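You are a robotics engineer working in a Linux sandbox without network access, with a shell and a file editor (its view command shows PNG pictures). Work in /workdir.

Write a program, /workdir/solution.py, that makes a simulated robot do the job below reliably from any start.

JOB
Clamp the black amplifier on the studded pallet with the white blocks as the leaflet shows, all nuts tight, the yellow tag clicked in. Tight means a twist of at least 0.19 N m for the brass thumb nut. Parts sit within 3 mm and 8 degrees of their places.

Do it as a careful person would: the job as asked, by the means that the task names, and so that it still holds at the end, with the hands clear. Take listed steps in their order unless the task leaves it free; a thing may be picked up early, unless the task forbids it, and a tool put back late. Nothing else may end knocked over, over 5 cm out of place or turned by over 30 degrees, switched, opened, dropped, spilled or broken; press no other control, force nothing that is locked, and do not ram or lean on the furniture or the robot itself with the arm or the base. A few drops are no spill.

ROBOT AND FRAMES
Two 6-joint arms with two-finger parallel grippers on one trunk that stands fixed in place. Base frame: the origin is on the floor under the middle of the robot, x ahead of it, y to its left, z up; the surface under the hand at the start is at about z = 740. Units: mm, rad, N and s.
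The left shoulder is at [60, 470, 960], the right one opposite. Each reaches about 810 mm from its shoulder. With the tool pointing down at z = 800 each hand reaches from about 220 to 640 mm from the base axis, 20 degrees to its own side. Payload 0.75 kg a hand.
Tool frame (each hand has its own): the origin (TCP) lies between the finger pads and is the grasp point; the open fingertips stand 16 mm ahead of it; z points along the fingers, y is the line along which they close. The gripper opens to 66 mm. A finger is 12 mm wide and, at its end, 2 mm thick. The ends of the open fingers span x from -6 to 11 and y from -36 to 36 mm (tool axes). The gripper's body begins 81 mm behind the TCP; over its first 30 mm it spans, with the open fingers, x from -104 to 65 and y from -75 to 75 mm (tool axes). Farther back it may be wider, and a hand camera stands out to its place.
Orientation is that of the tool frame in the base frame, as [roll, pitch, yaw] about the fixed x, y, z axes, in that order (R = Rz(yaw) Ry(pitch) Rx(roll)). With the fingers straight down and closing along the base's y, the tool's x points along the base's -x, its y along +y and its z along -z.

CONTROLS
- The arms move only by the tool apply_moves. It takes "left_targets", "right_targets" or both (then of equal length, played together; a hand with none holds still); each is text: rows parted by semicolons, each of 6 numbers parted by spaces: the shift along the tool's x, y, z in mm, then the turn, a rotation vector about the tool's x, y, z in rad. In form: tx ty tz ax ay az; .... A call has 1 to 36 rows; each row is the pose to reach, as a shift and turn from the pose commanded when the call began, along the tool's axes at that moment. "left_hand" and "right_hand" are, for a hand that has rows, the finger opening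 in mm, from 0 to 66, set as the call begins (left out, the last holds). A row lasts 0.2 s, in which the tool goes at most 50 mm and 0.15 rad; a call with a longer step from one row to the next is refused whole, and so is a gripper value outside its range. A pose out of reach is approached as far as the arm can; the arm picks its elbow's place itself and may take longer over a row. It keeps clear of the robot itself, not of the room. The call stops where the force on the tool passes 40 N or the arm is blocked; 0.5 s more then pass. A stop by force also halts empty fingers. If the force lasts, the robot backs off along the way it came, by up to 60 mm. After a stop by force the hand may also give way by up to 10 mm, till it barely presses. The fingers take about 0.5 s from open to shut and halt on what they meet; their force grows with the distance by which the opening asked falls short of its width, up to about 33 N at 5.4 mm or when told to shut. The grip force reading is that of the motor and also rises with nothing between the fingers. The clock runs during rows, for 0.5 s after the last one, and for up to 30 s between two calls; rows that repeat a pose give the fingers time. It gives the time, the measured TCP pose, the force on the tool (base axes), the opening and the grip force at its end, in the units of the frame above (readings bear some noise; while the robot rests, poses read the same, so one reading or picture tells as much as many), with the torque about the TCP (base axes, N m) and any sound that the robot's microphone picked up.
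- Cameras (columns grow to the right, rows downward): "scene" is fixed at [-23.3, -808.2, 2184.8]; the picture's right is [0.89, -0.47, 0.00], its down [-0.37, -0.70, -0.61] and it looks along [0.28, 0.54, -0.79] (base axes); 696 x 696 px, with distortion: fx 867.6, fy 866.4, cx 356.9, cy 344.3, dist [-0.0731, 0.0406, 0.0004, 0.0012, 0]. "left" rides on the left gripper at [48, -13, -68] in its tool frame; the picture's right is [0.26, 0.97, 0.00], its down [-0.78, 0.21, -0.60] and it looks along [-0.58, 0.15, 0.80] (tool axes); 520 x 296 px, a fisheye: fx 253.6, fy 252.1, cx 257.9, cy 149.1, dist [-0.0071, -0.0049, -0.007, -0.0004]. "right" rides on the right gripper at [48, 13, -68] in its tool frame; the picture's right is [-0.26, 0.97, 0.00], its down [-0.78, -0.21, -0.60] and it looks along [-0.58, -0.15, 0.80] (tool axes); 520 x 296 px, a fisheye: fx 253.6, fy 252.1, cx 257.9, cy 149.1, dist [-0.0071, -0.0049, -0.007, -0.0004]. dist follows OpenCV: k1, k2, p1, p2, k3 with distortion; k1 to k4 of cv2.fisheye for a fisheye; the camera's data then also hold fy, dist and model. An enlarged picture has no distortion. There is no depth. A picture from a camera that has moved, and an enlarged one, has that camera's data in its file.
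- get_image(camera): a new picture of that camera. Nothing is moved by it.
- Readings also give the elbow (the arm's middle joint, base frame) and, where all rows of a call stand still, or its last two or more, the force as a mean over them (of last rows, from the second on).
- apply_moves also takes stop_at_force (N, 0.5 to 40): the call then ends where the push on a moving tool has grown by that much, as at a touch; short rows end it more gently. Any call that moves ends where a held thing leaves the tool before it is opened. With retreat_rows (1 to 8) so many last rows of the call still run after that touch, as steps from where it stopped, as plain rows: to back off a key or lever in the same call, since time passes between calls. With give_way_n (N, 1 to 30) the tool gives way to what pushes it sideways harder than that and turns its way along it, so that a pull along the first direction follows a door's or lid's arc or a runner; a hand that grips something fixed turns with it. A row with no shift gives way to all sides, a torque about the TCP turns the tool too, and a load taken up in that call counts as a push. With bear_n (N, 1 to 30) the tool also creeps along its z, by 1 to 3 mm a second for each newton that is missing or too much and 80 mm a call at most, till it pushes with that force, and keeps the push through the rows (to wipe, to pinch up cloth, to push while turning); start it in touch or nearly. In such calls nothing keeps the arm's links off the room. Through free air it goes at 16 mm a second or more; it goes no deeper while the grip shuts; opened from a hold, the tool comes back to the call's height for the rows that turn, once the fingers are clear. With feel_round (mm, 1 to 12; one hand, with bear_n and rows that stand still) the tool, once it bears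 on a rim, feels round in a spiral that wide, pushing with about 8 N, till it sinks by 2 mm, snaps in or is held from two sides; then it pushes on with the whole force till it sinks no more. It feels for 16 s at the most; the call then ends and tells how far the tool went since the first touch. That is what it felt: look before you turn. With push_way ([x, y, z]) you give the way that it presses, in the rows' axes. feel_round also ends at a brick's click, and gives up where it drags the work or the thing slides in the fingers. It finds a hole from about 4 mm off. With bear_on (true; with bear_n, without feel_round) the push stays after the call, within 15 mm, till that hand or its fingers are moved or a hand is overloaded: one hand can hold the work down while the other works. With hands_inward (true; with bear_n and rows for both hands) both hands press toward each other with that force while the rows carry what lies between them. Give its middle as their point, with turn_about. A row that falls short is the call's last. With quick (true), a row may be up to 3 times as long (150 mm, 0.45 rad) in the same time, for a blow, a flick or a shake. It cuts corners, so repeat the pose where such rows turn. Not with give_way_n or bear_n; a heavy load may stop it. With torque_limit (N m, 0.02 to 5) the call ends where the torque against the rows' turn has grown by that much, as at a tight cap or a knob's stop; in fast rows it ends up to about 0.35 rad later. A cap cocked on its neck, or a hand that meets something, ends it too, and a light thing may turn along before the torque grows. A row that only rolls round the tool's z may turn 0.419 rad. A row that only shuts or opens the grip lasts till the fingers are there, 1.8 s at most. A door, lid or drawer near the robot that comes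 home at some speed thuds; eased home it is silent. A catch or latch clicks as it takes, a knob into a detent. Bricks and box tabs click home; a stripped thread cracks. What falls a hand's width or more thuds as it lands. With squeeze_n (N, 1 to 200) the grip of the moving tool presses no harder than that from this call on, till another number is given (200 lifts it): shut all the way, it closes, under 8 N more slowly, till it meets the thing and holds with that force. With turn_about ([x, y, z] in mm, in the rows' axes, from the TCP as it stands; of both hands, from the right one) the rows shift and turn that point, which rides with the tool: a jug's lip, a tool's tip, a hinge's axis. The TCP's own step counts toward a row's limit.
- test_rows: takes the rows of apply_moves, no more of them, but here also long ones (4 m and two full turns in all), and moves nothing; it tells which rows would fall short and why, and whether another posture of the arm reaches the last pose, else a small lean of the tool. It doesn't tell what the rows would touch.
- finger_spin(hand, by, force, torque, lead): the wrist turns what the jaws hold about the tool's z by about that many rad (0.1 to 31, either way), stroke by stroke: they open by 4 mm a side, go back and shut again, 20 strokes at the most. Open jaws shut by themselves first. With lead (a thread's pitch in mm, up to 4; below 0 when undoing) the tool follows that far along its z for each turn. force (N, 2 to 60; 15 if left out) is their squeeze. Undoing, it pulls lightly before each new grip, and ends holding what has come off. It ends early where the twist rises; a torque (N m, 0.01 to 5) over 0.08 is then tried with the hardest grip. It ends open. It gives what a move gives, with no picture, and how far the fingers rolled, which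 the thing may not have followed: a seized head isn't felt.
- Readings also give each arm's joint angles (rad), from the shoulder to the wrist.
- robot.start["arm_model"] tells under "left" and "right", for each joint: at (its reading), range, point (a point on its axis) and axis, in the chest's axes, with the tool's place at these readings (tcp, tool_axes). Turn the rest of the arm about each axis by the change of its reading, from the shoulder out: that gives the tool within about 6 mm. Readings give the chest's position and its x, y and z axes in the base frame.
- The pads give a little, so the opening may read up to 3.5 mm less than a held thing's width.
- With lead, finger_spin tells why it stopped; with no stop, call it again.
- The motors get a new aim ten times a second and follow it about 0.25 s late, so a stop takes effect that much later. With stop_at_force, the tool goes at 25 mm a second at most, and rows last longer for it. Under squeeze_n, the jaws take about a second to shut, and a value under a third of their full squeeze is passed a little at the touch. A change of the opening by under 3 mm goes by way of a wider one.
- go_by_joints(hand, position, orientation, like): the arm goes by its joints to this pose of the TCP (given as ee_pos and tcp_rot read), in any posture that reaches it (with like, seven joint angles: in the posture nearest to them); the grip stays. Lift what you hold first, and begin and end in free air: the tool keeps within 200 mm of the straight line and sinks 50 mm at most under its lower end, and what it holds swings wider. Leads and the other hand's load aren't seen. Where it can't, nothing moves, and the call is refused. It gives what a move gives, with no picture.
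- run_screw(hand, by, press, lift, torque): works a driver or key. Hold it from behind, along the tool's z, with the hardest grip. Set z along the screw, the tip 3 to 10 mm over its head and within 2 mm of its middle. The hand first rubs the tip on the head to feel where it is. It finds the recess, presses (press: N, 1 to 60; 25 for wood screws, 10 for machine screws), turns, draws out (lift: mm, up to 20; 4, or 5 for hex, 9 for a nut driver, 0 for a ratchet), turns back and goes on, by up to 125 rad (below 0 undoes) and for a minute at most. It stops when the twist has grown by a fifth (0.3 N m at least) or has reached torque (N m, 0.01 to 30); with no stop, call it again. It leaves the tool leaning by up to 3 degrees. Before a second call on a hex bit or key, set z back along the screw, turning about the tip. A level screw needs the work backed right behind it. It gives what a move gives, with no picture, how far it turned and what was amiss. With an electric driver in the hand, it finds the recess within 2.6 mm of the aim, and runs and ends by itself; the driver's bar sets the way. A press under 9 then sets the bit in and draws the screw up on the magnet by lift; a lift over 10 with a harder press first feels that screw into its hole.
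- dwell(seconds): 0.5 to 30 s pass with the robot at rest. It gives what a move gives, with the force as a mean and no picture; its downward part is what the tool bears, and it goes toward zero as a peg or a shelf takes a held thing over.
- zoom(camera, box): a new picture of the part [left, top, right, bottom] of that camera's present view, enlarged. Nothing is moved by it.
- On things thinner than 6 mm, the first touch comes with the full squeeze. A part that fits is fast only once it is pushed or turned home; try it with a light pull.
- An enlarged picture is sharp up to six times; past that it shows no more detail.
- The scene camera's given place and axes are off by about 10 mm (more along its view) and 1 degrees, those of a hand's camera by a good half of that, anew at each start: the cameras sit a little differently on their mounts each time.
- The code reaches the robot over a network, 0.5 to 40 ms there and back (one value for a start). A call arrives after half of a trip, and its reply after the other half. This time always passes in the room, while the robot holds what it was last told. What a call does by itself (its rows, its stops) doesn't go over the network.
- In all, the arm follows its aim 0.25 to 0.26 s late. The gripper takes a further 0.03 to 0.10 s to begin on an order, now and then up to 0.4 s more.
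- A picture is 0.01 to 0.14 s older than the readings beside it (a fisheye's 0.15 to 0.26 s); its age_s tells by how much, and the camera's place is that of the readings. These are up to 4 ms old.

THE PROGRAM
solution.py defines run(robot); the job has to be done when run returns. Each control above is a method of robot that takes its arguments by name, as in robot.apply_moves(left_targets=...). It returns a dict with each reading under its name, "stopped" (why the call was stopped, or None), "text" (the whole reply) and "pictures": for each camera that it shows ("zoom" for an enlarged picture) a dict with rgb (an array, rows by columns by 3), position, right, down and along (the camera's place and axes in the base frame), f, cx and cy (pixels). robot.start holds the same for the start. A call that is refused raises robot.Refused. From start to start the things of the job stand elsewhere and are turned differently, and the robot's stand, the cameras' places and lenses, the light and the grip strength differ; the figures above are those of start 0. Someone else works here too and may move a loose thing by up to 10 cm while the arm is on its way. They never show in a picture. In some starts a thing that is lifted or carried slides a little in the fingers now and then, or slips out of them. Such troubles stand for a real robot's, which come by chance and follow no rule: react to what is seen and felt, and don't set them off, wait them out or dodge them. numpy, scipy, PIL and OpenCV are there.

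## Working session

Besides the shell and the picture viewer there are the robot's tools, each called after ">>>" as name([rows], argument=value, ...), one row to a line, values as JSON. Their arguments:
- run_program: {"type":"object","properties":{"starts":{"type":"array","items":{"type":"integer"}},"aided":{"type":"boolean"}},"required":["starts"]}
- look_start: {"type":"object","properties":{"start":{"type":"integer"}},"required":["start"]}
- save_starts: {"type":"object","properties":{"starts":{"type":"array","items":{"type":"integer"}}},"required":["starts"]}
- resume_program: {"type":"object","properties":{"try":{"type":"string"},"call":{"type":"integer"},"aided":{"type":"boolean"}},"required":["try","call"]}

Start 0 reads:
clock: 0.0
left_ee_pos: [315.6, 160.2, 1062.7]
left_tcp_rot: [3.126, -0.014, 3.138]
left_wrist_force: [0.3, -0.7, 0.4]
left_ft_torque: [0.03, -0.01, 0.02]
left_gripper_width: 65.9
left_grasp_force: 0.1
left_joint angles: [0.881, 0.161, 0.0, 1.358, 0.0, 1.646, 0.876]
left_elbow: [130.3, 388.0, 1245.3]
right_ee_pos: [346.6, -60.7, 971.9]
right_tcp_rot: [-3.121, -0.014, -3.133]
right_wrist_force: [-0.5, 0.0, -0.6]
right_ft_torque: [-0.03, -0.01, -0.03]
right_gripper_width: 66.0
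right_grasp_force: 0.0
right_joint angles: [0.96, 0.538, 0.0, 1.086, 0.0, 1.543, 0.951]
right_elbow: [179.6, -300.4, 1185.8]
chest position: [-0.0, 0.1, 960.1]
chest axes: [[1.0, 0.0004, 0.0], [-0.0004, 1.0, 0.0], [0.0, 0.0, 1.0]]
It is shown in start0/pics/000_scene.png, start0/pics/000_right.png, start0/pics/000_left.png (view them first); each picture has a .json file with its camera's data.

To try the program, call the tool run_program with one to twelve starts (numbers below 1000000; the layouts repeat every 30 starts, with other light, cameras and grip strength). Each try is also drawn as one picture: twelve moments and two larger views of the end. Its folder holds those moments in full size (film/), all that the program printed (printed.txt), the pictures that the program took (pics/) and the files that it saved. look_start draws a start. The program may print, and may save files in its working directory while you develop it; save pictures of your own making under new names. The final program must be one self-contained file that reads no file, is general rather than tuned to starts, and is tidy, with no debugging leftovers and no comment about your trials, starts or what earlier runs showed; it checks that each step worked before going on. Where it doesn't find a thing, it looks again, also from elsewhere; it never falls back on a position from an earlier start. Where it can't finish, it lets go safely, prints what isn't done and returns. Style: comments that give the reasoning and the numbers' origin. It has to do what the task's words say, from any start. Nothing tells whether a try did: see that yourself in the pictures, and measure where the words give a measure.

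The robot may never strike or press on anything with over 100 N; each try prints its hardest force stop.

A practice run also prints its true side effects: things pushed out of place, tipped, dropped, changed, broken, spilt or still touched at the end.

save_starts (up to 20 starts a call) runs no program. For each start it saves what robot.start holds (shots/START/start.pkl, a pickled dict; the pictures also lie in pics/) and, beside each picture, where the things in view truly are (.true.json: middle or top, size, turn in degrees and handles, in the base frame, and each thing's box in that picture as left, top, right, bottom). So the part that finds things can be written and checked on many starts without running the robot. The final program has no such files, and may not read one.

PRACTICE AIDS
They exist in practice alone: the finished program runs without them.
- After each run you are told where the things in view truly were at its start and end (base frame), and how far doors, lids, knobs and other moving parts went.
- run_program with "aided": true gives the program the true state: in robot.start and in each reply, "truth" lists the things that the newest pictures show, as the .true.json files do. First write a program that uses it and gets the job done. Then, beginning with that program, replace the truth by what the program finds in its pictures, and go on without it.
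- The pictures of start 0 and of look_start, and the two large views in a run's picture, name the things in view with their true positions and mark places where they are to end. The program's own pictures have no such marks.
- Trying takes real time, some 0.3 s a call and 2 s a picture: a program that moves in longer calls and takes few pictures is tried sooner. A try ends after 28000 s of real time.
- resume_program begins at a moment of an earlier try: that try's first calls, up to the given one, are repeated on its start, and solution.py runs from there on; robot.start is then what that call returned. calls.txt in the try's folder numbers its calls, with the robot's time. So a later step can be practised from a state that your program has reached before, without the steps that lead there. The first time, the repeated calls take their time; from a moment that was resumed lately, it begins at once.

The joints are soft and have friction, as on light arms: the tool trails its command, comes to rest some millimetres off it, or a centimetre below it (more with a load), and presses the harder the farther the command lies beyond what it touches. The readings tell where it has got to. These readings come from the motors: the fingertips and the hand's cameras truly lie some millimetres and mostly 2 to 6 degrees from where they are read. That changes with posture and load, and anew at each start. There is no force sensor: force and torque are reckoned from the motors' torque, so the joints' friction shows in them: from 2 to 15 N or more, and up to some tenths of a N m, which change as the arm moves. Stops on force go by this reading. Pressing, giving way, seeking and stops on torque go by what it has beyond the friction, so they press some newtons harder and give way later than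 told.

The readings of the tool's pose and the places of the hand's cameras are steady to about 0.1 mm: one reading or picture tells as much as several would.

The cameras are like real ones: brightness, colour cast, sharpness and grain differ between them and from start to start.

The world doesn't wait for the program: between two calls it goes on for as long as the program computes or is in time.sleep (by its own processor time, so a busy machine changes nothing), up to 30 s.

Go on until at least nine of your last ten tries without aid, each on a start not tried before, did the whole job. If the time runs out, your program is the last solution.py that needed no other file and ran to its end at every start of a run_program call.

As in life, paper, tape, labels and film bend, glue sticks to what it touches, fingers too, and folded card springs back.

```bash
cd /workdir; ls -laR . | head -50; cat start0/pics/*.json; nproc; free -g
```

```text
.:
total 16
drwxr-xr-x  4 agent agent 4096 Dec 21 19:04 .
drwxr-xr-x 22 root  root  4096 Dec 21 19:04 ..
drwxr-xr-x  2 agent agent 4096 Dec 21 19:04 pics
drwxr-xr-x  3 agent agent 4096 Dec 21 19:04 start0

./pics:
total 8
drwxr-xr-x 2 agent agent 4096 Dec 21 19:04 .
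drwxr-xr-x 4 agent agent 4096 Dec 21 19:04 ..

./start0:
total 12
drwxr-xr-x 3 agent agent 4096 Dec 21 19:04 .
drwxr-xr-x 4 agent agent 4096 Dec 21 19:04 ..
drwxr-xr-x 2 agent agent 4096 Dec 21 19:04 pics

./start0/pics:
total 1096
drwxr-xr-x 2 agent agent   4096 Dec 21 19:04 .
drwxr-xr-x 3 agent agent   4096 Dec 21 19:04 ..
-rw-r--r-- 1 agent agent    273 Jan  1  1970 000_left.json
-rw-r--r-- 1 agent agent 215439 Jan  1  1970 000_left.png
-rw-r--r-- 1 agent agent    275 Jan  1  1970 000_right.json
-rw-r--r-- 1 agent agent 223012 Jan  1  1970 000_right.png
-rw-r--r-- 1 agent agent    272 Jan  1  1970 000_scene.json
-rw-r--r-- 1 agent agent 658672 Jan  1  1970 000_scene.png
{"position": [269.0, 145.7, 1131.5], "right": [-0.2516, 0.9676, 0.0213], "down": [0.784, 0.1909, 0.5907], "along": [0.5675, 0.1654, -0.8066], "f": 253.6, "cx": 257.9, "cy": 149.1, "fy": 252.1, "dist": [-0.0071, -0.0049, -0.007, -0.0004], "model": "fisheye", "age_s": 0.218}{"position": [299.9, -48.1, 1039.5], "right": [0.2488, 0.9683, -0.0208], "down": [0.7846, -0.189, 0.5905], "along": [0.5679, -0.1632, -0.8067], "f": 253.6, "cx": 257.9, "cy": 149.1, "fy": 252.1, "dist": [-0.0071, -0.0049, -0.007, -0.0004], "model": "fisheye", "age_s": 0.236}{"position": [-23.3, -808.2, 2184.8], "right": [0.8852, -0.4653, 0.0], "down": [-0.369, -0.7021, -0.609], "along": [0.2833, 0.539, -0.7932], "f": 867.6, "cx": 356.9, "cy": 344.3, "fy": 866.4, "dist": [-0.0731, 0.0406, 0.0004, 0.0012, 0], "model": "radial", "age_s": 0.113}2
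               total        used        free      shared  buff/cache   available
Mem:               3           0           3           0           0           3
Swap:              0           0           0
```

View /workdir/start0/pics/000_scene.png

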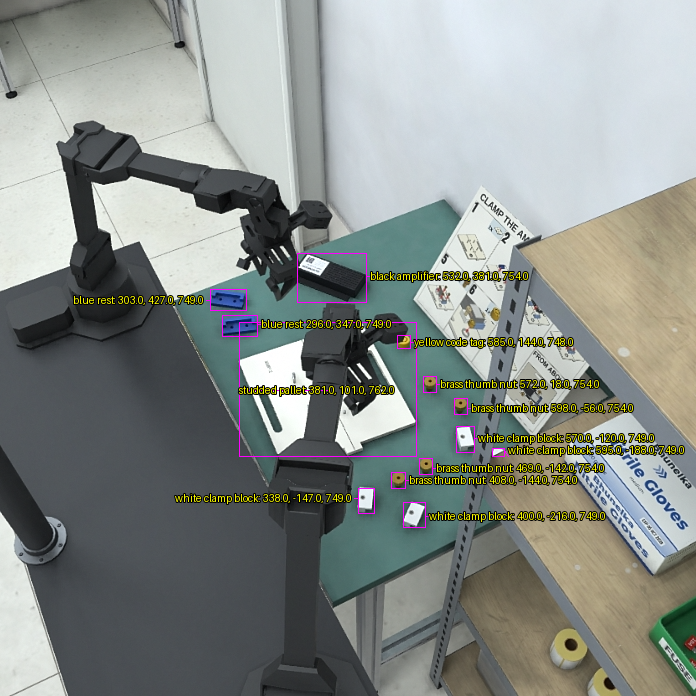

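View /workdir/start0/pics/000_right.png

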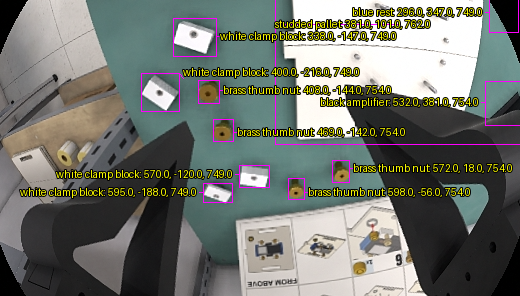

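View /workdir/start0/pics/000_left.png

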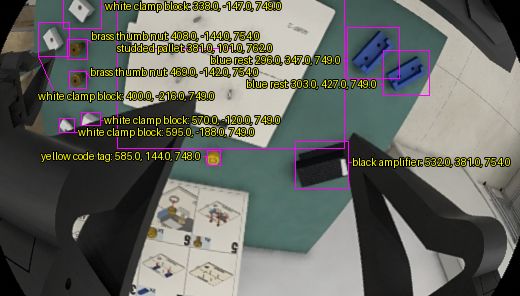

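>>> save_starts(starts=[0,1,2,3,4,5,6,7,8,9,10,11,12,13,14,15,16,17,18,19])

```text
shots/0: start.pkl, pics/000_scene.true.json, pics/000_right.true.json, pics/000_left.true.json
shots/1: start.pkl, pics/000_scene.true.json, pics/000_right.true.json, pics/000_left.true.json
shots/2: start.pkl, pics/000_scene.true.json, pics/000_right.true.json, pics/000_left.true.json
shots/3: start.pkl, pics/000_scene.true.json, pics/000_right.true.json, pics/000_left.true.json
shots/4: start.pkl, pics/000_scene.true.json, pics/000_right.true.json, pics/000_left.true.json
shots/5: start.pkl, pics/000_scene.true.json, pics/000_right.true.json, pics/000_left.true.json
shots/6: start.pkl, pics/000_scene.true.json, pics/000_right.true.json, pics/000_left.true.json
shots/7: start.pkl, pics/000_scene.true.json, pics/000_right.true.json, pics/000_left.true.json
shots/8: start.pkl, pics/000_scene.true.json, pics/000_right.true.json, pics/000_left.true.json
shots/9: start.pkl, pics/000_scene.true.json, pics/000_right.true.json, pics/000_left.true.json
shots/10: start.pkl, pics/000_scene.true.json, pics/000_right.true.json, pics/000_left.true.json
shots/11: start.pkl, pics/000_scene.true.json, pics/000_right.true.json, pics/000_left.true.json
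shots/12: start.pkl, pics/000_scene.true.json, pics/000_right.true.json, pics/000_left.true.json
shots/13: start.pkl, pics/000_scene.true.json, pics/000_right.true.json, pics/000_left.true.json
shots/14: start.pkl, pics/000_scene.true.json, pics/000_right.true.json, pics/000_left.true.json
shots/15: start.pkl, pics/000_scene.true.json, pics/000_right.true.json, pics/000_left.true.json
shots/16: start.pkl, pics/000_scene.true.json, pics/000_right.true.json, pics/000_left.true.json
shots/17: start.pkl, pics/000_scene.true.json, pics/000_right.true.json, pics/000_left.true.json
shots/18: start.pkl, pics/000_scene.true.json, pics/000_right.true.json, pics/000_left.true.json
shots/19: start.pkl, pics/000_scene.true.json, pics/000_right.true.json, pics/000_left.true.json
```

>>> look_start(start=1)

```text
clock: 0.0
left_ee_pos: [334.1, 116.4, 1020.2]
left_tcp_rot: [3.124, -0.014, 3.14]
left_wrist_force: [0.0, 0.9, -0.1]
left_ft_torque: [-0.01, -0.01, 0.0]
left_gripper_width: 65.7
left_grasp_force: 0.0
left_joint angles: [0.911, 0.325, 0.0, 1.264, 0.002, 1.576, 0.908]
left_elbow: [155.9, 347.5, 1227.1]
right_ee_pos: [370.8, -192.5, 1031.4]
right_tcp_rot: [-3.129, -0.014, -3.137]
right_wrist_force: [0.1, 0.1, 0.4]
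right_ft_torque: [0.03, 0.0, 0.02]
right_gripper_width: 65.9
right_grasp_force: 0.2
right_joint angles: [0.728, 0.209, 0.0, 1.395, 0.0, 1.557, 0.723]
right_elbow: [147.3, -388.6, 1241.7]
chest position: [-0.1, 0.0, 960.0]
chest axes: [[1.0, 0.0004, 0.0], [-0.0004, 1.0, 0.0], [0.0, 0.0, 1.0]]
pictures: runs/002_start1/pics/000_scene.png, runs/002_start1/pics/000_right.png, runs/002_start1/pics/000_left.png
```

>>> save_starts(starts=[20,21,22,23,24,25,26,27,28,29])

```text
shots/20: start.pkl, pics/000_scene.true.json, pics/000_right.true.json, pics/000_left.true.json
shots/21: start.pkl, pics/000_scene.true.json, pics/000_right.true.json, pics/000_left.true.json
shots/22: start.pkl, pics/000_scene.true.json, pics/000_right.true.json, pics/000_left.true.json
shots/23: start.pkl, pics/000_scene.true.json, pics/000_right.true.json, pics/000_left.true.json
shots/24: start.pkl, pics/000_scene.true.json, pics/000_right.true.json, pics/000_left.true.json
shots/25: start.pkl, pics/000_scene.true.json, pics/000_right.true.json, pics/000_left.true.json
shots/26: start.pkl, pics/000_scene.true.json, pics/000_right.true.json, pics/000_left.true.json
shots/27: start.pkl, pics/000_scene.true.json, pics/000_right.true.json, pics/000_left.true.json
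shots/28: start.pkl, pics/000_scene.true.json, pics/000_right.true.json, pics/000_left.true.json
shots/29: start.pkl, pics/000_scene.true.json, pics/000_right.true.json, pics/000_left.true.json
```

```bash
cd /workdir; ls shots/0 shots/0/pics; cat shots/0/pics/000_scene.true.json; echo; python3 -c "
import pickle
d=pickle.load(open('shots/0/start.pkl','rb'))
for k,v in d.items():
    if k=='pictures':
        for c,p in v.items(): print(c,{a:(b if a!='rgb' else b.shape) for a,b in p.items()})
    else: print(k,repr(v))
"; python3 -c "import cv2,scipy,numpy,sys;print(cv2.__version__,scipy.__version__,numpy.__version__,sys.version)"; pip list 2>/dev/null
```

```text
shots/0:
pics
start.pkl

shots/0/pics:
000_left.json
000_left.png
000_left.true.json
000_right.json
000_right.png
000_right.true.json
000_scene.json
000_scene.png
000_scene.true.json
{"time_s": 0.0, "things": [{"name": "studded pallet", "centre": [381.0, 101.0, 762.0], "size": [294.0, 274.0, 44.0], "yaw": -95.0, "tilt": 0, "foot_top_z": [740.0, 784.0], "box": [239, 322, 416, 456]}, {"name": "blue rest", "centre": [303.0, 427.0, 749.0], "size": [32.0, 72.0, 19.0], "yaw": 52.0, "tilt": 0, "foot_top_z": [740.0, 759.0], "box": [210, 289, 246, 310]}, {"name": "blue rest", "centre": [296.0, 347.0, 749.0], "size": [32.0, 72.0, 19.0], "yaw": 70.0, "tilt": 0, "foot_top_z": [740.0, 759.0], "box": [222, 315, 257, 336]}, {"name": "black amplifier", "centre": [532.0, 381.0, 754.0], "size": [150.0, 84.0, 28.0], "yaw": 125.0, "tilt": 0, "foot_top_z": [740.0, 768.0], "box": [297, 253, 366, 302]}, {"name": "white clamp block", "centre": [338.0, -147.0, 749.0], "size": [42.0, 26.0, 18.0], "yaw": -123.0, "tilt": 0, "foot_top_z": [740.0, 758.0], "box": [358, 488, 374, 513]}, {"name": "white clamp block", "centre": [570.0, -120.0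, 749.0], "size": [42.0, 26.0, 18.0], "yaw": -110.0, "tilt": 0, "foot_top_z": [740.0, 758.0], "box": [456, 426, 474, 452]}, {"name": "white clamp block", "centre": [400.0, -216.0, 749.0], "size": [42.0, 26.0, 18.0], "yaw": -141.0, "tilt": 0, "foot_top_z": [740.0, 758.0], "box": [403, 502, 425, 527]}, {"name": "white clamp block", "centre": [595.0, -188.0, 749.0], "size": [42.0, 26.0, 18.0], "yaw": 53.0, "tilt": 0, "foot_top_z": [740.0, 758.0], "box": [492, 448, 504, 456]}, {"name": "brass thumb nut", "centre": [408.0, -144.0, 754.0], "size": [25.0, 25.0, 29.0], "yaw": -15.0, "tilt": 0, "foot_top_z": [740.0, 769.0], "box": [391, 472, 405, 488]}, {"name": "brass thumb nut", "centre": [469.0, -142.0, 754.0], "size": [25.0, 25.0, 29.0], "yaw": 78.0, "tilt": 0, "foot_top_z": [740.0, 769.0], "box": [419, 458, 432, 474]}, {"name": "brass thumb nut", "centre": [572.0, 18.0, 754.0], "size": [25.0, 25.0, 29.0], "yaw": 95.0, "tilt": 0, "foot_top_z": [740.0, 769.0], "box": [423, 376, 436, 392]}, {"name": "brass thumb nut", "centre": [598.0, -56.0, 754.0], "size": [25.0, 25.0, 29.0], "yaw": -140.0, "tilt": 0, "foot_top_z": [740.0, 769.0], "box": [454, 398, 467, 414]}, {"name": "yellow code tag", "centre": [585.0, 144.0, 748.0], "size": [26.0, 26.0, 16.0], "yaw": 136.0, "tilt": 0, "foot_top_z": [740.0, 756.0], "box": [397, 335, 410, 348]}]}
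stopped None
text 'clock: 0.0\nleft_ee_pos: [315.6, 160.2, 1062.7]\nleft_tcp_rot: [3.126, -0.014, 3.138]\nleft_wrist_force: [0.3, -0.7, 0.4]\nleft_ft_torque: [0.03, -0.01, 0.02]\nleft_gripper_width: 65.9\nleft_grasp_force: 0.1\nleft_joint angles: [0.881, 0.161, 0.0, 1.358, 0.0, 1.646, 0.876]\nleft_elbow: [130.3, 388.0, 1245.3]\nright_ee_pos: [346.6, -60.7, 971.9]\nright_tcp_rot: [-3.121, -0.014, -3.133]\nright_wrist_force: [-0.5, 0.0, -0.6]\nright_ft_torque: [-0.03, -0.01, -0.03]\nright_gripper_width: 66.0\nright_grasp_force: 0.0\nright_joint angles: [0.96, 0.538, 0.0, 1.086, 0.0, 1.543, 0.951]\nright_elbow: [179.6, -300.4, 1185.8]\nchest position: [-0.0, 0.1, 960.1]\nchest axes: [[1.0, 0.0004, 0.0], [-0.0004, 1.0, 0.0], [0.0, 0.0, 1.0]]'
clock 0.0
left_ee_pos [315.6, 160.2, 1062.7]
left_tcp_rot [3.126, -0.014, 3.138]
left_wrist_force [0.3, -0.7, 0.4]
left_ft_torque [0.03, -0.01, 0.02]
left_gripper_width 65.9
left_grasp_force 0.1
left_joint angles [0.881, 0.161, 0.0, 1.358, 0.0, 1.646, 0.876]
left_elbow [130.3, 388.0, 1245.3]
right_ee_pos [346.6, -60.7, 971.9]
right_tcp_rot [-3.121, -0.014, -3.133]
right_wrist_force [-0.5, 0.0, -0.6]
right_ft_torque [-0.03, -0.01, -0.03]
right_gripper_width 66.0
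right_grasp_force 0.0
right_joint angles [0.96, 0.538, 0.0, 1.086, 0.0, 1.543, 0.951]
right_elbow [179.6, -300.4, 1185.8]
chest position [-0.0, 0.1, 960.1]
chest axes [[1.0, 0.0004, 0.0], [-0.0004, 1.0, 0.0], [0.0, 0.0, 1.0]]
scene {'position': array([ -23.3, -808.2, 2184.8]), 'right': array([ 0.8852, -0.4653,  0.    ]), 'down': array([-0.369 , -0.7021, -0.609 ]), 'along': array([ 0.2833,  0.539 , -0.7932]), 'f': 867.6, 'cx': 356.9, 'cy': 344.3, 'fy': 866.4, 'dist': array([-0.0731,  0.0406,  0.0004,  0.0012,  0.    ]), 'model': 'radial', 'age_s': 0.113, 'rgb': (696, 696, 3)}
right {'position': array([ 299.9,  -48.1, 1039.5]), 'right': array([ 0.2488,  0.9683, -0.0208]), 'down': array([ 0.7846, -0.189 ,  0.5905]), 'along': array([ 0.5679, -0.1632, -0.8067]), 'f': 253.6, 'cx': 257.9, 'cy': 149.1, 'fy': 252.1, 'dist': array([-0.0071, -0.0049, -0.007 , -0.0004]), 'model': 'fisheye', 'age_s': 0.236, 'rgb': (296, 520, 3)}
left {'position': array([ 269. ,  145.7, 1131.5]), 'right': array([-0.2516,  0.9676,  0.0213]), 'down': array([0.784 , 0.1909, 0.5907]), 'along': array([ 0.5675,  0.1654, -0.8066]), 'f': 253.6, 'cx': 257.9, 'cy': 149.1, 'fy': 252.1, 'dist': array([-0.0071, -0.0049, -0.007 , -0.0004]), 'model': 'fisheye', 'age_s': 0.218, 'rgb': (296, 520, 3)}
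arm_model {'left': {'at': [0.88104, 0.16005, 0.0, 1.35804, 0.00052, 1.64532, 0.87668], 'range': [[-3.05433, 3.05433], [-1.81514, 1.22173], [0.0, 0.0], [0.03491, 3.10669], [-3.05433, 3.05433], [-1.8326, 2.19911], [-3.05433, 3.05433]], 'point': [[60.0, 470.0, -48.0], [60.0, 470.0, 0.0], [60.0, 470.0, 0.0], [127.8, 387.8, 286.7], [254.9, 233.7, 297.2], [318.4, 156.7, 302.5], [316.9, 158.4, 197.8]], 'axis': [[0.0, 0.0, -1.0], [0.7714, 0.6363, 0.0], [0.0, 0.0, 0.0], [0.7714, 0.6363, 0.0], [-0.6354, 0.7704, -0.0527], [0.7715, 0.6363, -0.0004], [0.0142, -0.0165, 0.9998]], 'slides': [False, False, False, False, False, False, False], 'tcp': [315.7, 160.0, 102.8], 'tool_axes': [[-0.9999, 0.0036, 0.0135], [0.0038, 0.9999, 0.0165], [-0.0134, 0.0165, -0.9998]]}, 'right': {'at': [0.96011, 0.53704, 0.0, 1.08612, 0.0, 1.54339, 0.95155], 'range': [[-3.05433, 3.05433], [-1.81514, 1.22173], [0.0, 0.0], [0.03491, 3.10669], [-3.05433, 3.05433], [-1.8326, 2.19911], [-3.05433, 3.05433]], 'point': [[60.0, -470.0, -48.1], [60.0, -470.0, 0.0], [60.0, -470.0, 0.0], [177.3, -302.4, 227.3], [291.9, -138.7, 216.9], [349.1, -56.9, 211.7], [347.6, -59.0, 107.0]], 'axis': [[0.0, 0.0, 1.0], [-0.8193, 0.5734, 0.0], [0.0, 0.0, 0.0], [-0.8193, 0.5734, 0.0], [0.5726, 0.8182, -0.0522], [-0.8193, 0.5734, 0.0], [-0.0142, -0.0203, -0.9997]], 'slides': [False, False, False, False, False, False, False], 'tcp': [346.4, -61.0, 12.0], 'tool_axes': [[-0.9999, -0.0077, 0.0135], [-0.008, 0.9998, -0.0202], [-0.0134, -0.0203, -0.9997]]}}
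4.12.0 1.16.1 2.3.5 3.13.15 (main, Aug  5 2026, 12:25:43) [GCC 15.3.0]
```

View /workdir/runs/002_start1/pics/000_scene.png

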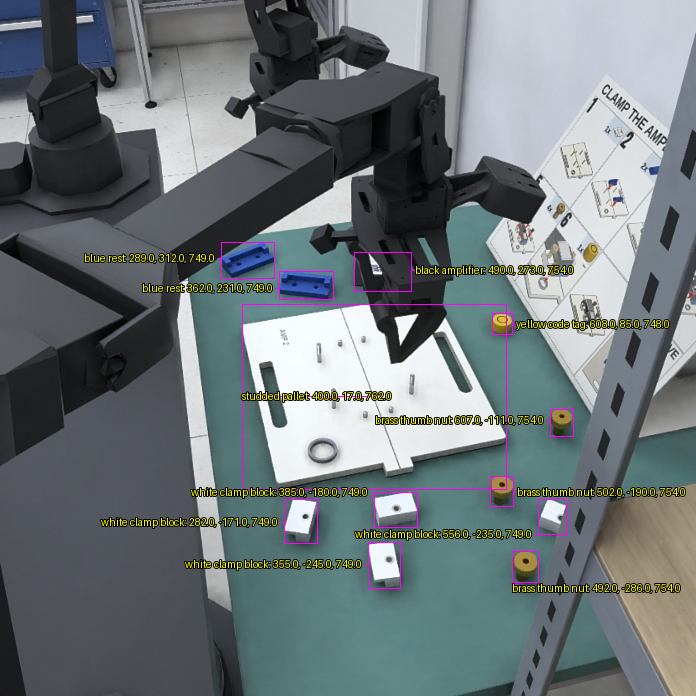

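```bash
cd /workdir; mkdir -p dev; cat > dev/mont.py <<'E'
import cv2,numpy as np,pickle,json
ims=[]
for s in range(30):
    d=pickle.load(open(f'shots/{s}/start.pkl','rb'))
    im=cv2.cvtColor(d['pictures']['scene']['rgb'],cv2.COLOR_RGB2BGR)
    p=d['pictures']['scene']
    print(s,im.shape,p['position'],p['f'],d['left_ee_pos'],d['right_ee_pos'],d['chest position'])
    im=cv2.resize(im,(520,520),interpolation=cv2.INTER_AREA)
    cv2.putText(im,str(s),(5,25),0,1,(0,0,255),2)
    ims.append(im)
for k in range(0,30,12):
    sub=ims[k:k+12]
    while len(sub)<12: sub.append(np.zeros_like(ims[0]))
    cv2.imwrite(f'dev/m{k}.png',np.vstack([np.hstack(sub[i:i+4]) for i in range(0,12,4)]))
E
python3 dev/mont.py
python3 - <<'E'
import json
for s in range(30):
    th={}
    for c in ['scene','left','right']:
        for t in json.load(open(f'/workdir/shots/{s}/pics/000_{c}.true.json'))['things']:
            th[(t['name'],tuple(t['centre']))]=t
    print(s,' | '.join(f"{k[0].split()[-1]} {int(k[1][0])},{int(k[1][1])},{int(t['yaw'])}" for k,t in sorted(th.items())), set(t['foot_top_z'][0] for t in th.values()))
E
```

```text
0 (696, 696, 3) [ -23.3 -808.2 2184.8] 867.6 [315.6, 160.2, 1062.7] [346.6, -60.7, 971.9] [-0.0, 0.1, 960.1]
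1 (696, 696, 3) [ 232.6 -686.2 1467.6] 812.9 [334.1, 116.4, 1020.2] [370.8, -192.5, 1031.4] [-0.1, 0.0, 960.0]
2 (696, 696, 3) [ 237.4 -630.6 1462.2] 676.3 [328.6, 131.5, 1037.8] [261.6, -124.4, 1077.4] [-0.0, 0.1, 960.0]
3 (696, 696, 3) [  14.4  748.  1714.1] 824.2 [288.3, 16.5, 1059.1] [358.1, -384.6, 1035.5] [0.1, 0.0, 959.8]
4 (696, 696, 3) [  81.7 -678.3 1393.2] 810.9 [346.4, 66.9, 999.4] [350.8, -226.8, 1077.7] [0.0, 0.0, 959.9]
5 (696, 696, 3) [-494.6 1047.3 1934.1] 867.6 [388.6, 329.6, 1039.0] [344.7, -68.5, 1003.6] [-0.0, 0.0, 959.9]
6 (696, 696, 3) [ 138.6  777.2 1391.8] 770.2 [325.1, 139.8, 1044.9] [327.5, -131.6, 1043.9] [-0.0, -0.1, 960.1]
7 (696, 696, 3) [ 331.9 -506.  1579.5] 640.4 [332.6, 118.1, 989.0] [336.5, -106.2, 1044.6] [0.1, -0.1, 959.8]
8 (696, 696, 3) [  88.6 -769.9 1773.7] 867.6 [400.1, 203.2, 992.9] [381.6, -167.8, 972.9] [0.1, -0.2, 960.1]
9 (696, 696, 3) [  88.2  736.8 1373.2] 736.3 [318.8, 153.3, 1067.5] [341.3, -84.4, 981.8] [-0.1, -0.0, 960.0]
10 (696, 696, 3) [ 171.3  500.4 1666.5] 689.0 [326.8, 134.7, 1000.5] [341.6, -692.9, 1038.5] [0.0, 0.0, 960.0]
11 (696, 696, 3) [ 257.9 -729.9 1319.8] 689.6 [317.8, 155.9, 1030.1] [325.4, -136.4, 1046.7] [-0.2, -0.1, 960.0]
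12 (696, 696, 3) [ 169.3 -464.8 1629.7] 631.1 [311.7, 168.3, 1051.0] [330.0, -124.3, 1017.2] [-0.1, -0.1, 960.1]
13 (696, 696, 3) [  -89.3 -1012.7  2052.9] 867.6 [277.1, 83.8, 1059.7] [387.6, -152.8, 978.6] [-0.1, -0.0, 960.1]
14 (696, 696, 3) [ 151.4  892.8 1522. ] 867.6 [336.6, 106.8, 1034.4] [318.5, -153.1, 1055.1] [-0.1, 0.1, 959.8]
15 (696, 696, 3) [ 142.   209.5 2091.7] 813.8 [338.9, 100.9, 1036.2] [423.3, -334.9, 991.6] [-0.1, -0.1, 960.0]
16 (696, 696, 3) [  56.   972.3 1543. ] 867.6 [360.1, 212.1, 1055.9] [277.1, -79.6, 1071.1] [-0.1, -0.1, 960.0]
17 (696, 696, 3) [ 333.3  694.8 1352.2] 709.8 [337.1, 105.5, 977.9] [309.9, -170.5, 1069.9] [0.2, -0.1, 960.1]
18 (696, 696, 3) [  74.8  754.6 1387.2] 809.7 [373.7, 272.8, 1059.8] [336.9, -105.0, 1024.5] [-0.0, -0.0, 960.2]
19 (696, 696, 3) [ 267.3 -126.8 1770.8] 574.5 [351.4, 31.2, 975.9] [461.1, -343.5, 990.4] [-0.0, 0.0, 960.0]
20 (696, 696, 3) [ 134.6 -714.8 1376.9] 778.0 [326.9, 135.4, 993.5] [325.7, -136.6, 1015.6] [0.2, -0.2, 960.0]
21 (696, 696, 3) [   7.9 -739.3 1704.2] 867.6 [366.2, 257.5, 1024.5] [286.9, -26.6, 1009.1] [-0.0, -0.2, 959.9]
22 (696, 696, 3) [ -192.  -1188.   1688.3] 867.6 [307.7, 176.0, 1059.6] [342.8, -80.1, 988.1] [0.0, -0.1, 959.9]
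23 (696, 696, 3) [ -54.8 -976.9 1549.8] 867.6 [335.4, 111.4, 978.5] [359.5, -212.5, 1054.9] [-0.1, -0.2, 959.8]
24 (696, 696, 3) [ 202.3   -4.1 1793. ] 675.6 [341.7, 87.6, 1021.0] [410.0, -244.4, 1009.7] [0.0, -0.1, 959.9]
25 (696, 696, 3) [-279.5 -826.8 1584.9] 867.6 [340.1, 94.5, 970.7] [322.9, -142.0, 993.3] [-0.2, 0.0, 960.1]
26 (696, 696, 3) [ 184.  -107.7 1815.1] 583.2 [373.2, 188.3, 1015.0] [325.7, -136.3, 1003.9] [-0.1, -0.0, 960.0]
27 (696, 696, 3) [ 303.  -748.6 1467.5] 661.8 [338.4, 100.6, 1001.8] [362.3, -208.3, 1029.4] [0.1, 0.1, 960.2]
28 (696, 696, 3) [ -53.1  946.  1489.8] 867.6 [336.1, 108.4, 1018.0] [421.8, -234.8, 999.1] [0.0, 0.2, 959.9]
29 (696, 696, 3) [ -53.9  217.2 2100.2] 806.6 [418.2, 251.5, 997.7] [343.5, -85.2, 1037.9] [0.0, -0.1, 960.0]
0 amplifier 532,381,125 | rest 296,347,70 | rest 303,427,52 | nut 408,-144,-15 | nut 469,-142,78 | nut 572,18,95 | nut 598,-56,-140 | pallet 381,101,-95 | block 338,-147,-123 | block 400,-216,-141 | block 570,-120,-110 | block 595,-188,53 | tag 585,144,136 {740.0}
1 amplifier 490,273,-107 | rest 289,312,111 | rest 362,231,66 | nut 492,-286,30 | nut 502,-190,-91 | nut 603,-339,108 | nut 607,-111,-155 | pallet 400,17,-89 | block 282,-171,67 | block 355,-245,85 | block 385,-180,-1 | block 556,-235,-41 | tag 608,85,-24 {740.0}
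2 amplifier 466,308,42 | rest 292,278,146 | rest 317,181,101 | nut 403,-338,143 | nut 464,-204,133 | nut 525,-195,-129 | nut 661,-261,-133 | pallet 397,-7,-90 | block 292,-251,-12 | block 346,-223,97 | block 453,-276,169 | block 583,-273,-134 | tag 578,117,179 {740.0}
3 amplifier 449,144,-170 | rest 303,105,-133 | rest 309,214,138 | gloves 621,-670,-90 | nut 269,-327,-96 | nut 320,-353,-149 | nut 546,-134,-128 | nut 578,-230,57 | pallet 360,-116,-90 | block 423,-363,-137 | block 477,-443,160 | block 488,-316,122 | block 569,-333,156 | tag 610,-132,7 {740.0, 1031.0}
4 amplifier 519,112,-167 | rest 371,117,89 | rest 482,231,-20 | nut 419,-368,-137 | nut 428,-424,24 | nut 545,-363,15 | nut 618,-237,129 | pallet 431,-106,-1 | block 352,-311,-76 | block 360,-395,-73 | block 422,-289,2 | block 620,-335,-179 | tag 572,208,-130 {740.0}
5 amplifier 497,404,-153 | rest 305,304,-17 | rest 669,397,45 | nut 407,-243,148 | nut 463,-201,16 | nut 558,-210,-139 | nut 626,147,72 | pallet 432,91,-88 | block 291,-108,110 | block 465,-118,145 | block 524,-125,86 | block 584,-137,-94 | tag 557,288,167 {740.0}
6 amplifier 547,312,-96 | rest 367,352,-59 | rest 713,351,-113 | nut 303,-295,-126 | nut 539,-127,-130 | nut 591,-177,-75 | nut 632,-9,109 | pallet 437,56,-89 | block 317,-151,-34 | block 404,-172,-2 | block 448,-280,-21 | block 481,-225,-175 | tag 634,135,-111 {740.0}
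7 amplifier 492,242,-77 | rest 341,181,77 | rest 350,273,151 | nut 393,-188,164 | nut 501,-205,-66 | nut 559,-313,97 | nut 620,9,-48 | pallet 447,-7,-90 | block 309,-255,-146 | block 322,-329,0 | block 457,-268,-8 | block 603,-203,-42 | tag 620,240,86 {740.0}
8 amplifier 493,289,-85 | rest 316,194,147 | rest 328,338,-85 | nut 611,-229,93 | nut 616,-3,26 | nut 660,-167,149 | nut 668,-110,-143 | pallet 410,-10,-91 | block 326,-228,-67 | block 414,-303,60 | block 479,-284,-103 | block 551,-227,163 | tag 604,178,96 {740.0}
9 amplifier 446,351,61 | rest 304,400,-178 | rest 643,266,-171 | nut 294,-219,7 | nut 560,-95,2 | nut 634,15,97 | nut 661,-230,-46 | pallet 438,87,-88 | block 348,-201,-87 | block 489,-104,-76 | block 519,-243,-121 | block 579,-176,-72 | tag 622,128,58 {740.0}
10 amplifier 574,329,57 | rest 346,299,-7 | rest 618,148,133 | gloves 671,-520,-90 | nut 558,-198,-111 | nut 586,-266,-172 | nut 627,42,45 | nut 630,-121,123 | tray 631,-740,-90 | board 651,-979,90 | pallet 414,47,-86 | block 324,-221,-22 | block 406,-271,125 | block 484,-253,-142 | block 650,-228,-100 | tag 421,301,8 {740.0, 1039.0, 1031.0}
11 amplifier 570,239,-107 | rest 364,264,34 | rest 444,197,154 | nut 370,-369,-153 | nut 455,-215,13 | nut 564,-333,-165 | nut 682,-105,2 | pallet 498,-11,-91 | block 386,-242,164 | block 513,-233,-138 | block 602,-214,-57 | block 686,-176,-104 | tag 449,317,-41 {740.0}
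12 amplifier 514,330,173 | rest 321,326,169 | rest 594,66,-174 | nut 315,-239,-20 | nut 451,-235,147 | nut 484,-288,132 | nut 544,-248,-142 | pallet 364,98,95 | block 308,-325,73 | block 469,-164,-110 | block 533,-356,-51 | block 571,-127,-103 | tag 669,255,43 {740.0}
13 amplifier 493,275,154 | rest 310,322,-160 | rest 317,147,-13 | nut 471,-218,-14 | nut 503,-276,-6 | nut 560,-224,46 | nut 561,-290,62 | leaflet 800,-98,-90 | pallet 511,-9,83 | block 304,-126,-11 | block 344,-334,-17 | block 371,-265,46 | block 553,-338,-179 | tag 677,252,31 {740.0}
14 amplifier 674,179,-173 | rest 353,208,-21 | rest 491,128,-92 | nut 391,-260,-113 | nut 486,-365,108 | nut 544,-339,-154 | nut 630,-17,3 | pallet 414,-64,-88 | block 378,-337,101 | block 401,-426,-99 | block 573,-429,-158 | block 656,-164,109 | tag 387,126,19 {740.0}
15 amplifier 434,215,-106 | rest 331,151,-15 | rest 543,223,150 | gloves 671,-620,-90 | nut 305,-308,1 | nut 357,-245,63 | nut 608,-22,176 | nut 692,-344,-29 | pallet 430,-57,-90 | block 368,-364,176 | block 415,-294,-110 | block 523,-353,133 | block 525,-250,-42 | tag 613,-94,68 {740.0, 1031.0}
16 amplifier 459,310,78 | rest 331,58,132 | rest 350,220,178 | nut 292,-65,-84 | nut 351,-254,25 | nut 480,-193,-178 | nut 514,-251,-130 | pallet 523,12,-89 | block 320,-123,116 | block 567,-275,-65 | block 578,-198,-13 | block 642,-234,35 | tag 638,330,119 {740.0}
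17 amplifier 538,269,-9 | rest 343,161,-3 | rest 439,152,4 | nut 287,-357,172 | nut 482,-332,-150 | nut 618,-294,142 | nut 630,-244,15 | pallet 429,-59,-87 | block 349,-271,-89 | block 410,-323,108 | block 475,-269,-98 | block 542,-306,-135 | tag 509,127,-21 {740.0}
18 amplifier 529,382,156 | rest 287,362,7 | rest 397,336,164 | nut 365,-231,-94 | nut 480,-146,-54 | nut 537,-171,146 | nut 621,-185,-40 | pallet 368,83,-89 | block 313,-170,124 | block 389,-108,-95 | block 547,-248,-143 | block 600,-108,-5 | tag 549,203,88 {740.0}
19 amplifier 478,226,74 | rest 294,177,101 | rest 585,12,49 | gloves 621,-620,-90 | nut 385,-306,55 | nut 477,-325,-166 | nut 578,-160,-111 | nut 652,-309,-64 | leaflet 763,-33,-84 | pallet 386,-52,-93 | block 381,-251,-166 | block 404,-364,97 | block 511,-383,39 | block 568,-290,126 | tag 598,-87,161 {740.0, 1031.0}
20 amplifier 572,313,-61 | rest 307,249,27 | rest 405,239,-112 | nut 307,-271,-156 | nut 479,-238,-36 | nut 614,-131,-42 | nut 621,-333,17 | pallet 414,-3,-86 | block 363,-288,35 | block 416,-209,153 | block 484,-308,32 | block 594,-205,23 | tag 357,342,-56 {740.0}
21 amplifier 516,337,171 | rest 318,307,-160 | rest 376,419,-157 | nut 267,-200,158 | nut 495,-223,-101 | nut 595,52,29 | nut 603,-91,-179 | pallet 397,93,-90 | block 341,-140,-35 | block 440,-237,82 | block 498,-139,116 | block 575,-193,-47 | tag 404,275,75 {740.0}
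22 amplifier 533,269,-152 | rest 324,368,127 | rest 370,279,-38 | nut 364,-270,-2 | nut 439,-243,-98 | nut 489,-210,-21 | nut 572,-149,-107 | pallet 488,32,-178 | block 297,-150,-76 | block 304,-44,-86 | block 332,-213,-42 | block 431,-184,-90 | tag 679,272,136 {740.0}
23 amplifier 477,223,99 | rest 372,235,-30 | rest 579,155,-155 | nut 456,-363,135 | nut 557,-332,-26 | nut 623,30,66 | nut 645,-196,-68 | pallet 435,-53,-89 | block 401,-315,-120 | block 474,-285,-128 | block 648,-264,123 | block 679,-351,-119 | tag 333,157,-84 {740.0}
24 amplifier 434,283,74 | rest 280,226,5 | rest 588,283,-23 | gloves 621,-570,-90 | nut 390,-317,1 | nut 437,-248,104 | nut 490,-234,-110 | nut 497,-291,-117 | pallet 398,23,-90 | block 271,-301,-136 | block 422,-185,-97 | block 585,-199,133 | block 632,-313,-118 | tag 619,-55,-112 {740.0, 1031.0}
25 amplifier 587,211,15 | rest 305,213,116 | rest 411,246,-83 | nut 366,-213,-122 | nut 393,-390,-51 | nut 644,-84,72 | nut 732,-368,-5 | pallet 403,-17,-90 | block 452,-337,-85 | block 473,-404,-103 | block 542,-371,-176 | block 622,-183,59 | tag 476,304,5 {740.0}
26 amplifier 505,215,1 | rest 301,245,130 | rest 313,362,-108 | nut 312,-276,10 | nut 578,58,-163 | nut 581,-51,-37 | nut 608,-347,-30 | pallet 366,-3,-91 | block 410,-273,135 | block 441,-193,-174 | block 565,-278,127 | block 576,-184,126 | tag 514,307,-129 {740.0}
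27 amplifier 462,172,-92 | rest 287,208,34 | rest 368,194,-17 | nut 314,-364,166 | nut 518,-342,-139 | nut 526,-280,-14 | nut 590,-137,154 | leaflet 763,-156,-89 | pallet 385,-97,-89 | block 322,-434,66 | block 337,-295,-62 | block 588,-332,-131 | block 594,-189,179 | tag 599,193,161 {740.0}
28 amplifier 511,277,-109 | rest 289,224,-52 | rest 381,310,39 | gloves 621,-570,-90 | nut 282,-293,-15 | nut 291,-348,-99 | nut 452,-345,-139 | nut 470,-218,102 | leaflet 753,-65,-94 | pallet 454,-6,-102 | block 268,-223,-58 | block 358,-227,-49 | block 453,-272,179 | block 526,-236,-99 | tag 367,228,76 {740.0, 1031.0}
29 amplifier 460,375,-90 | rest 298,327,-87 | rest 315,427,114 | nut 277,-218,99 | nut 425,-134,-174 | nut 493,-99,117 | nut 567,86,-148 | leaflet 713,-16,-91 | pallet 382,100,-90 | block 287,-163,-177 | block 484,-224,0 | block 561,-86,-130 | block 564,-162,-34 | tag 668,332,135 {740.0}
```

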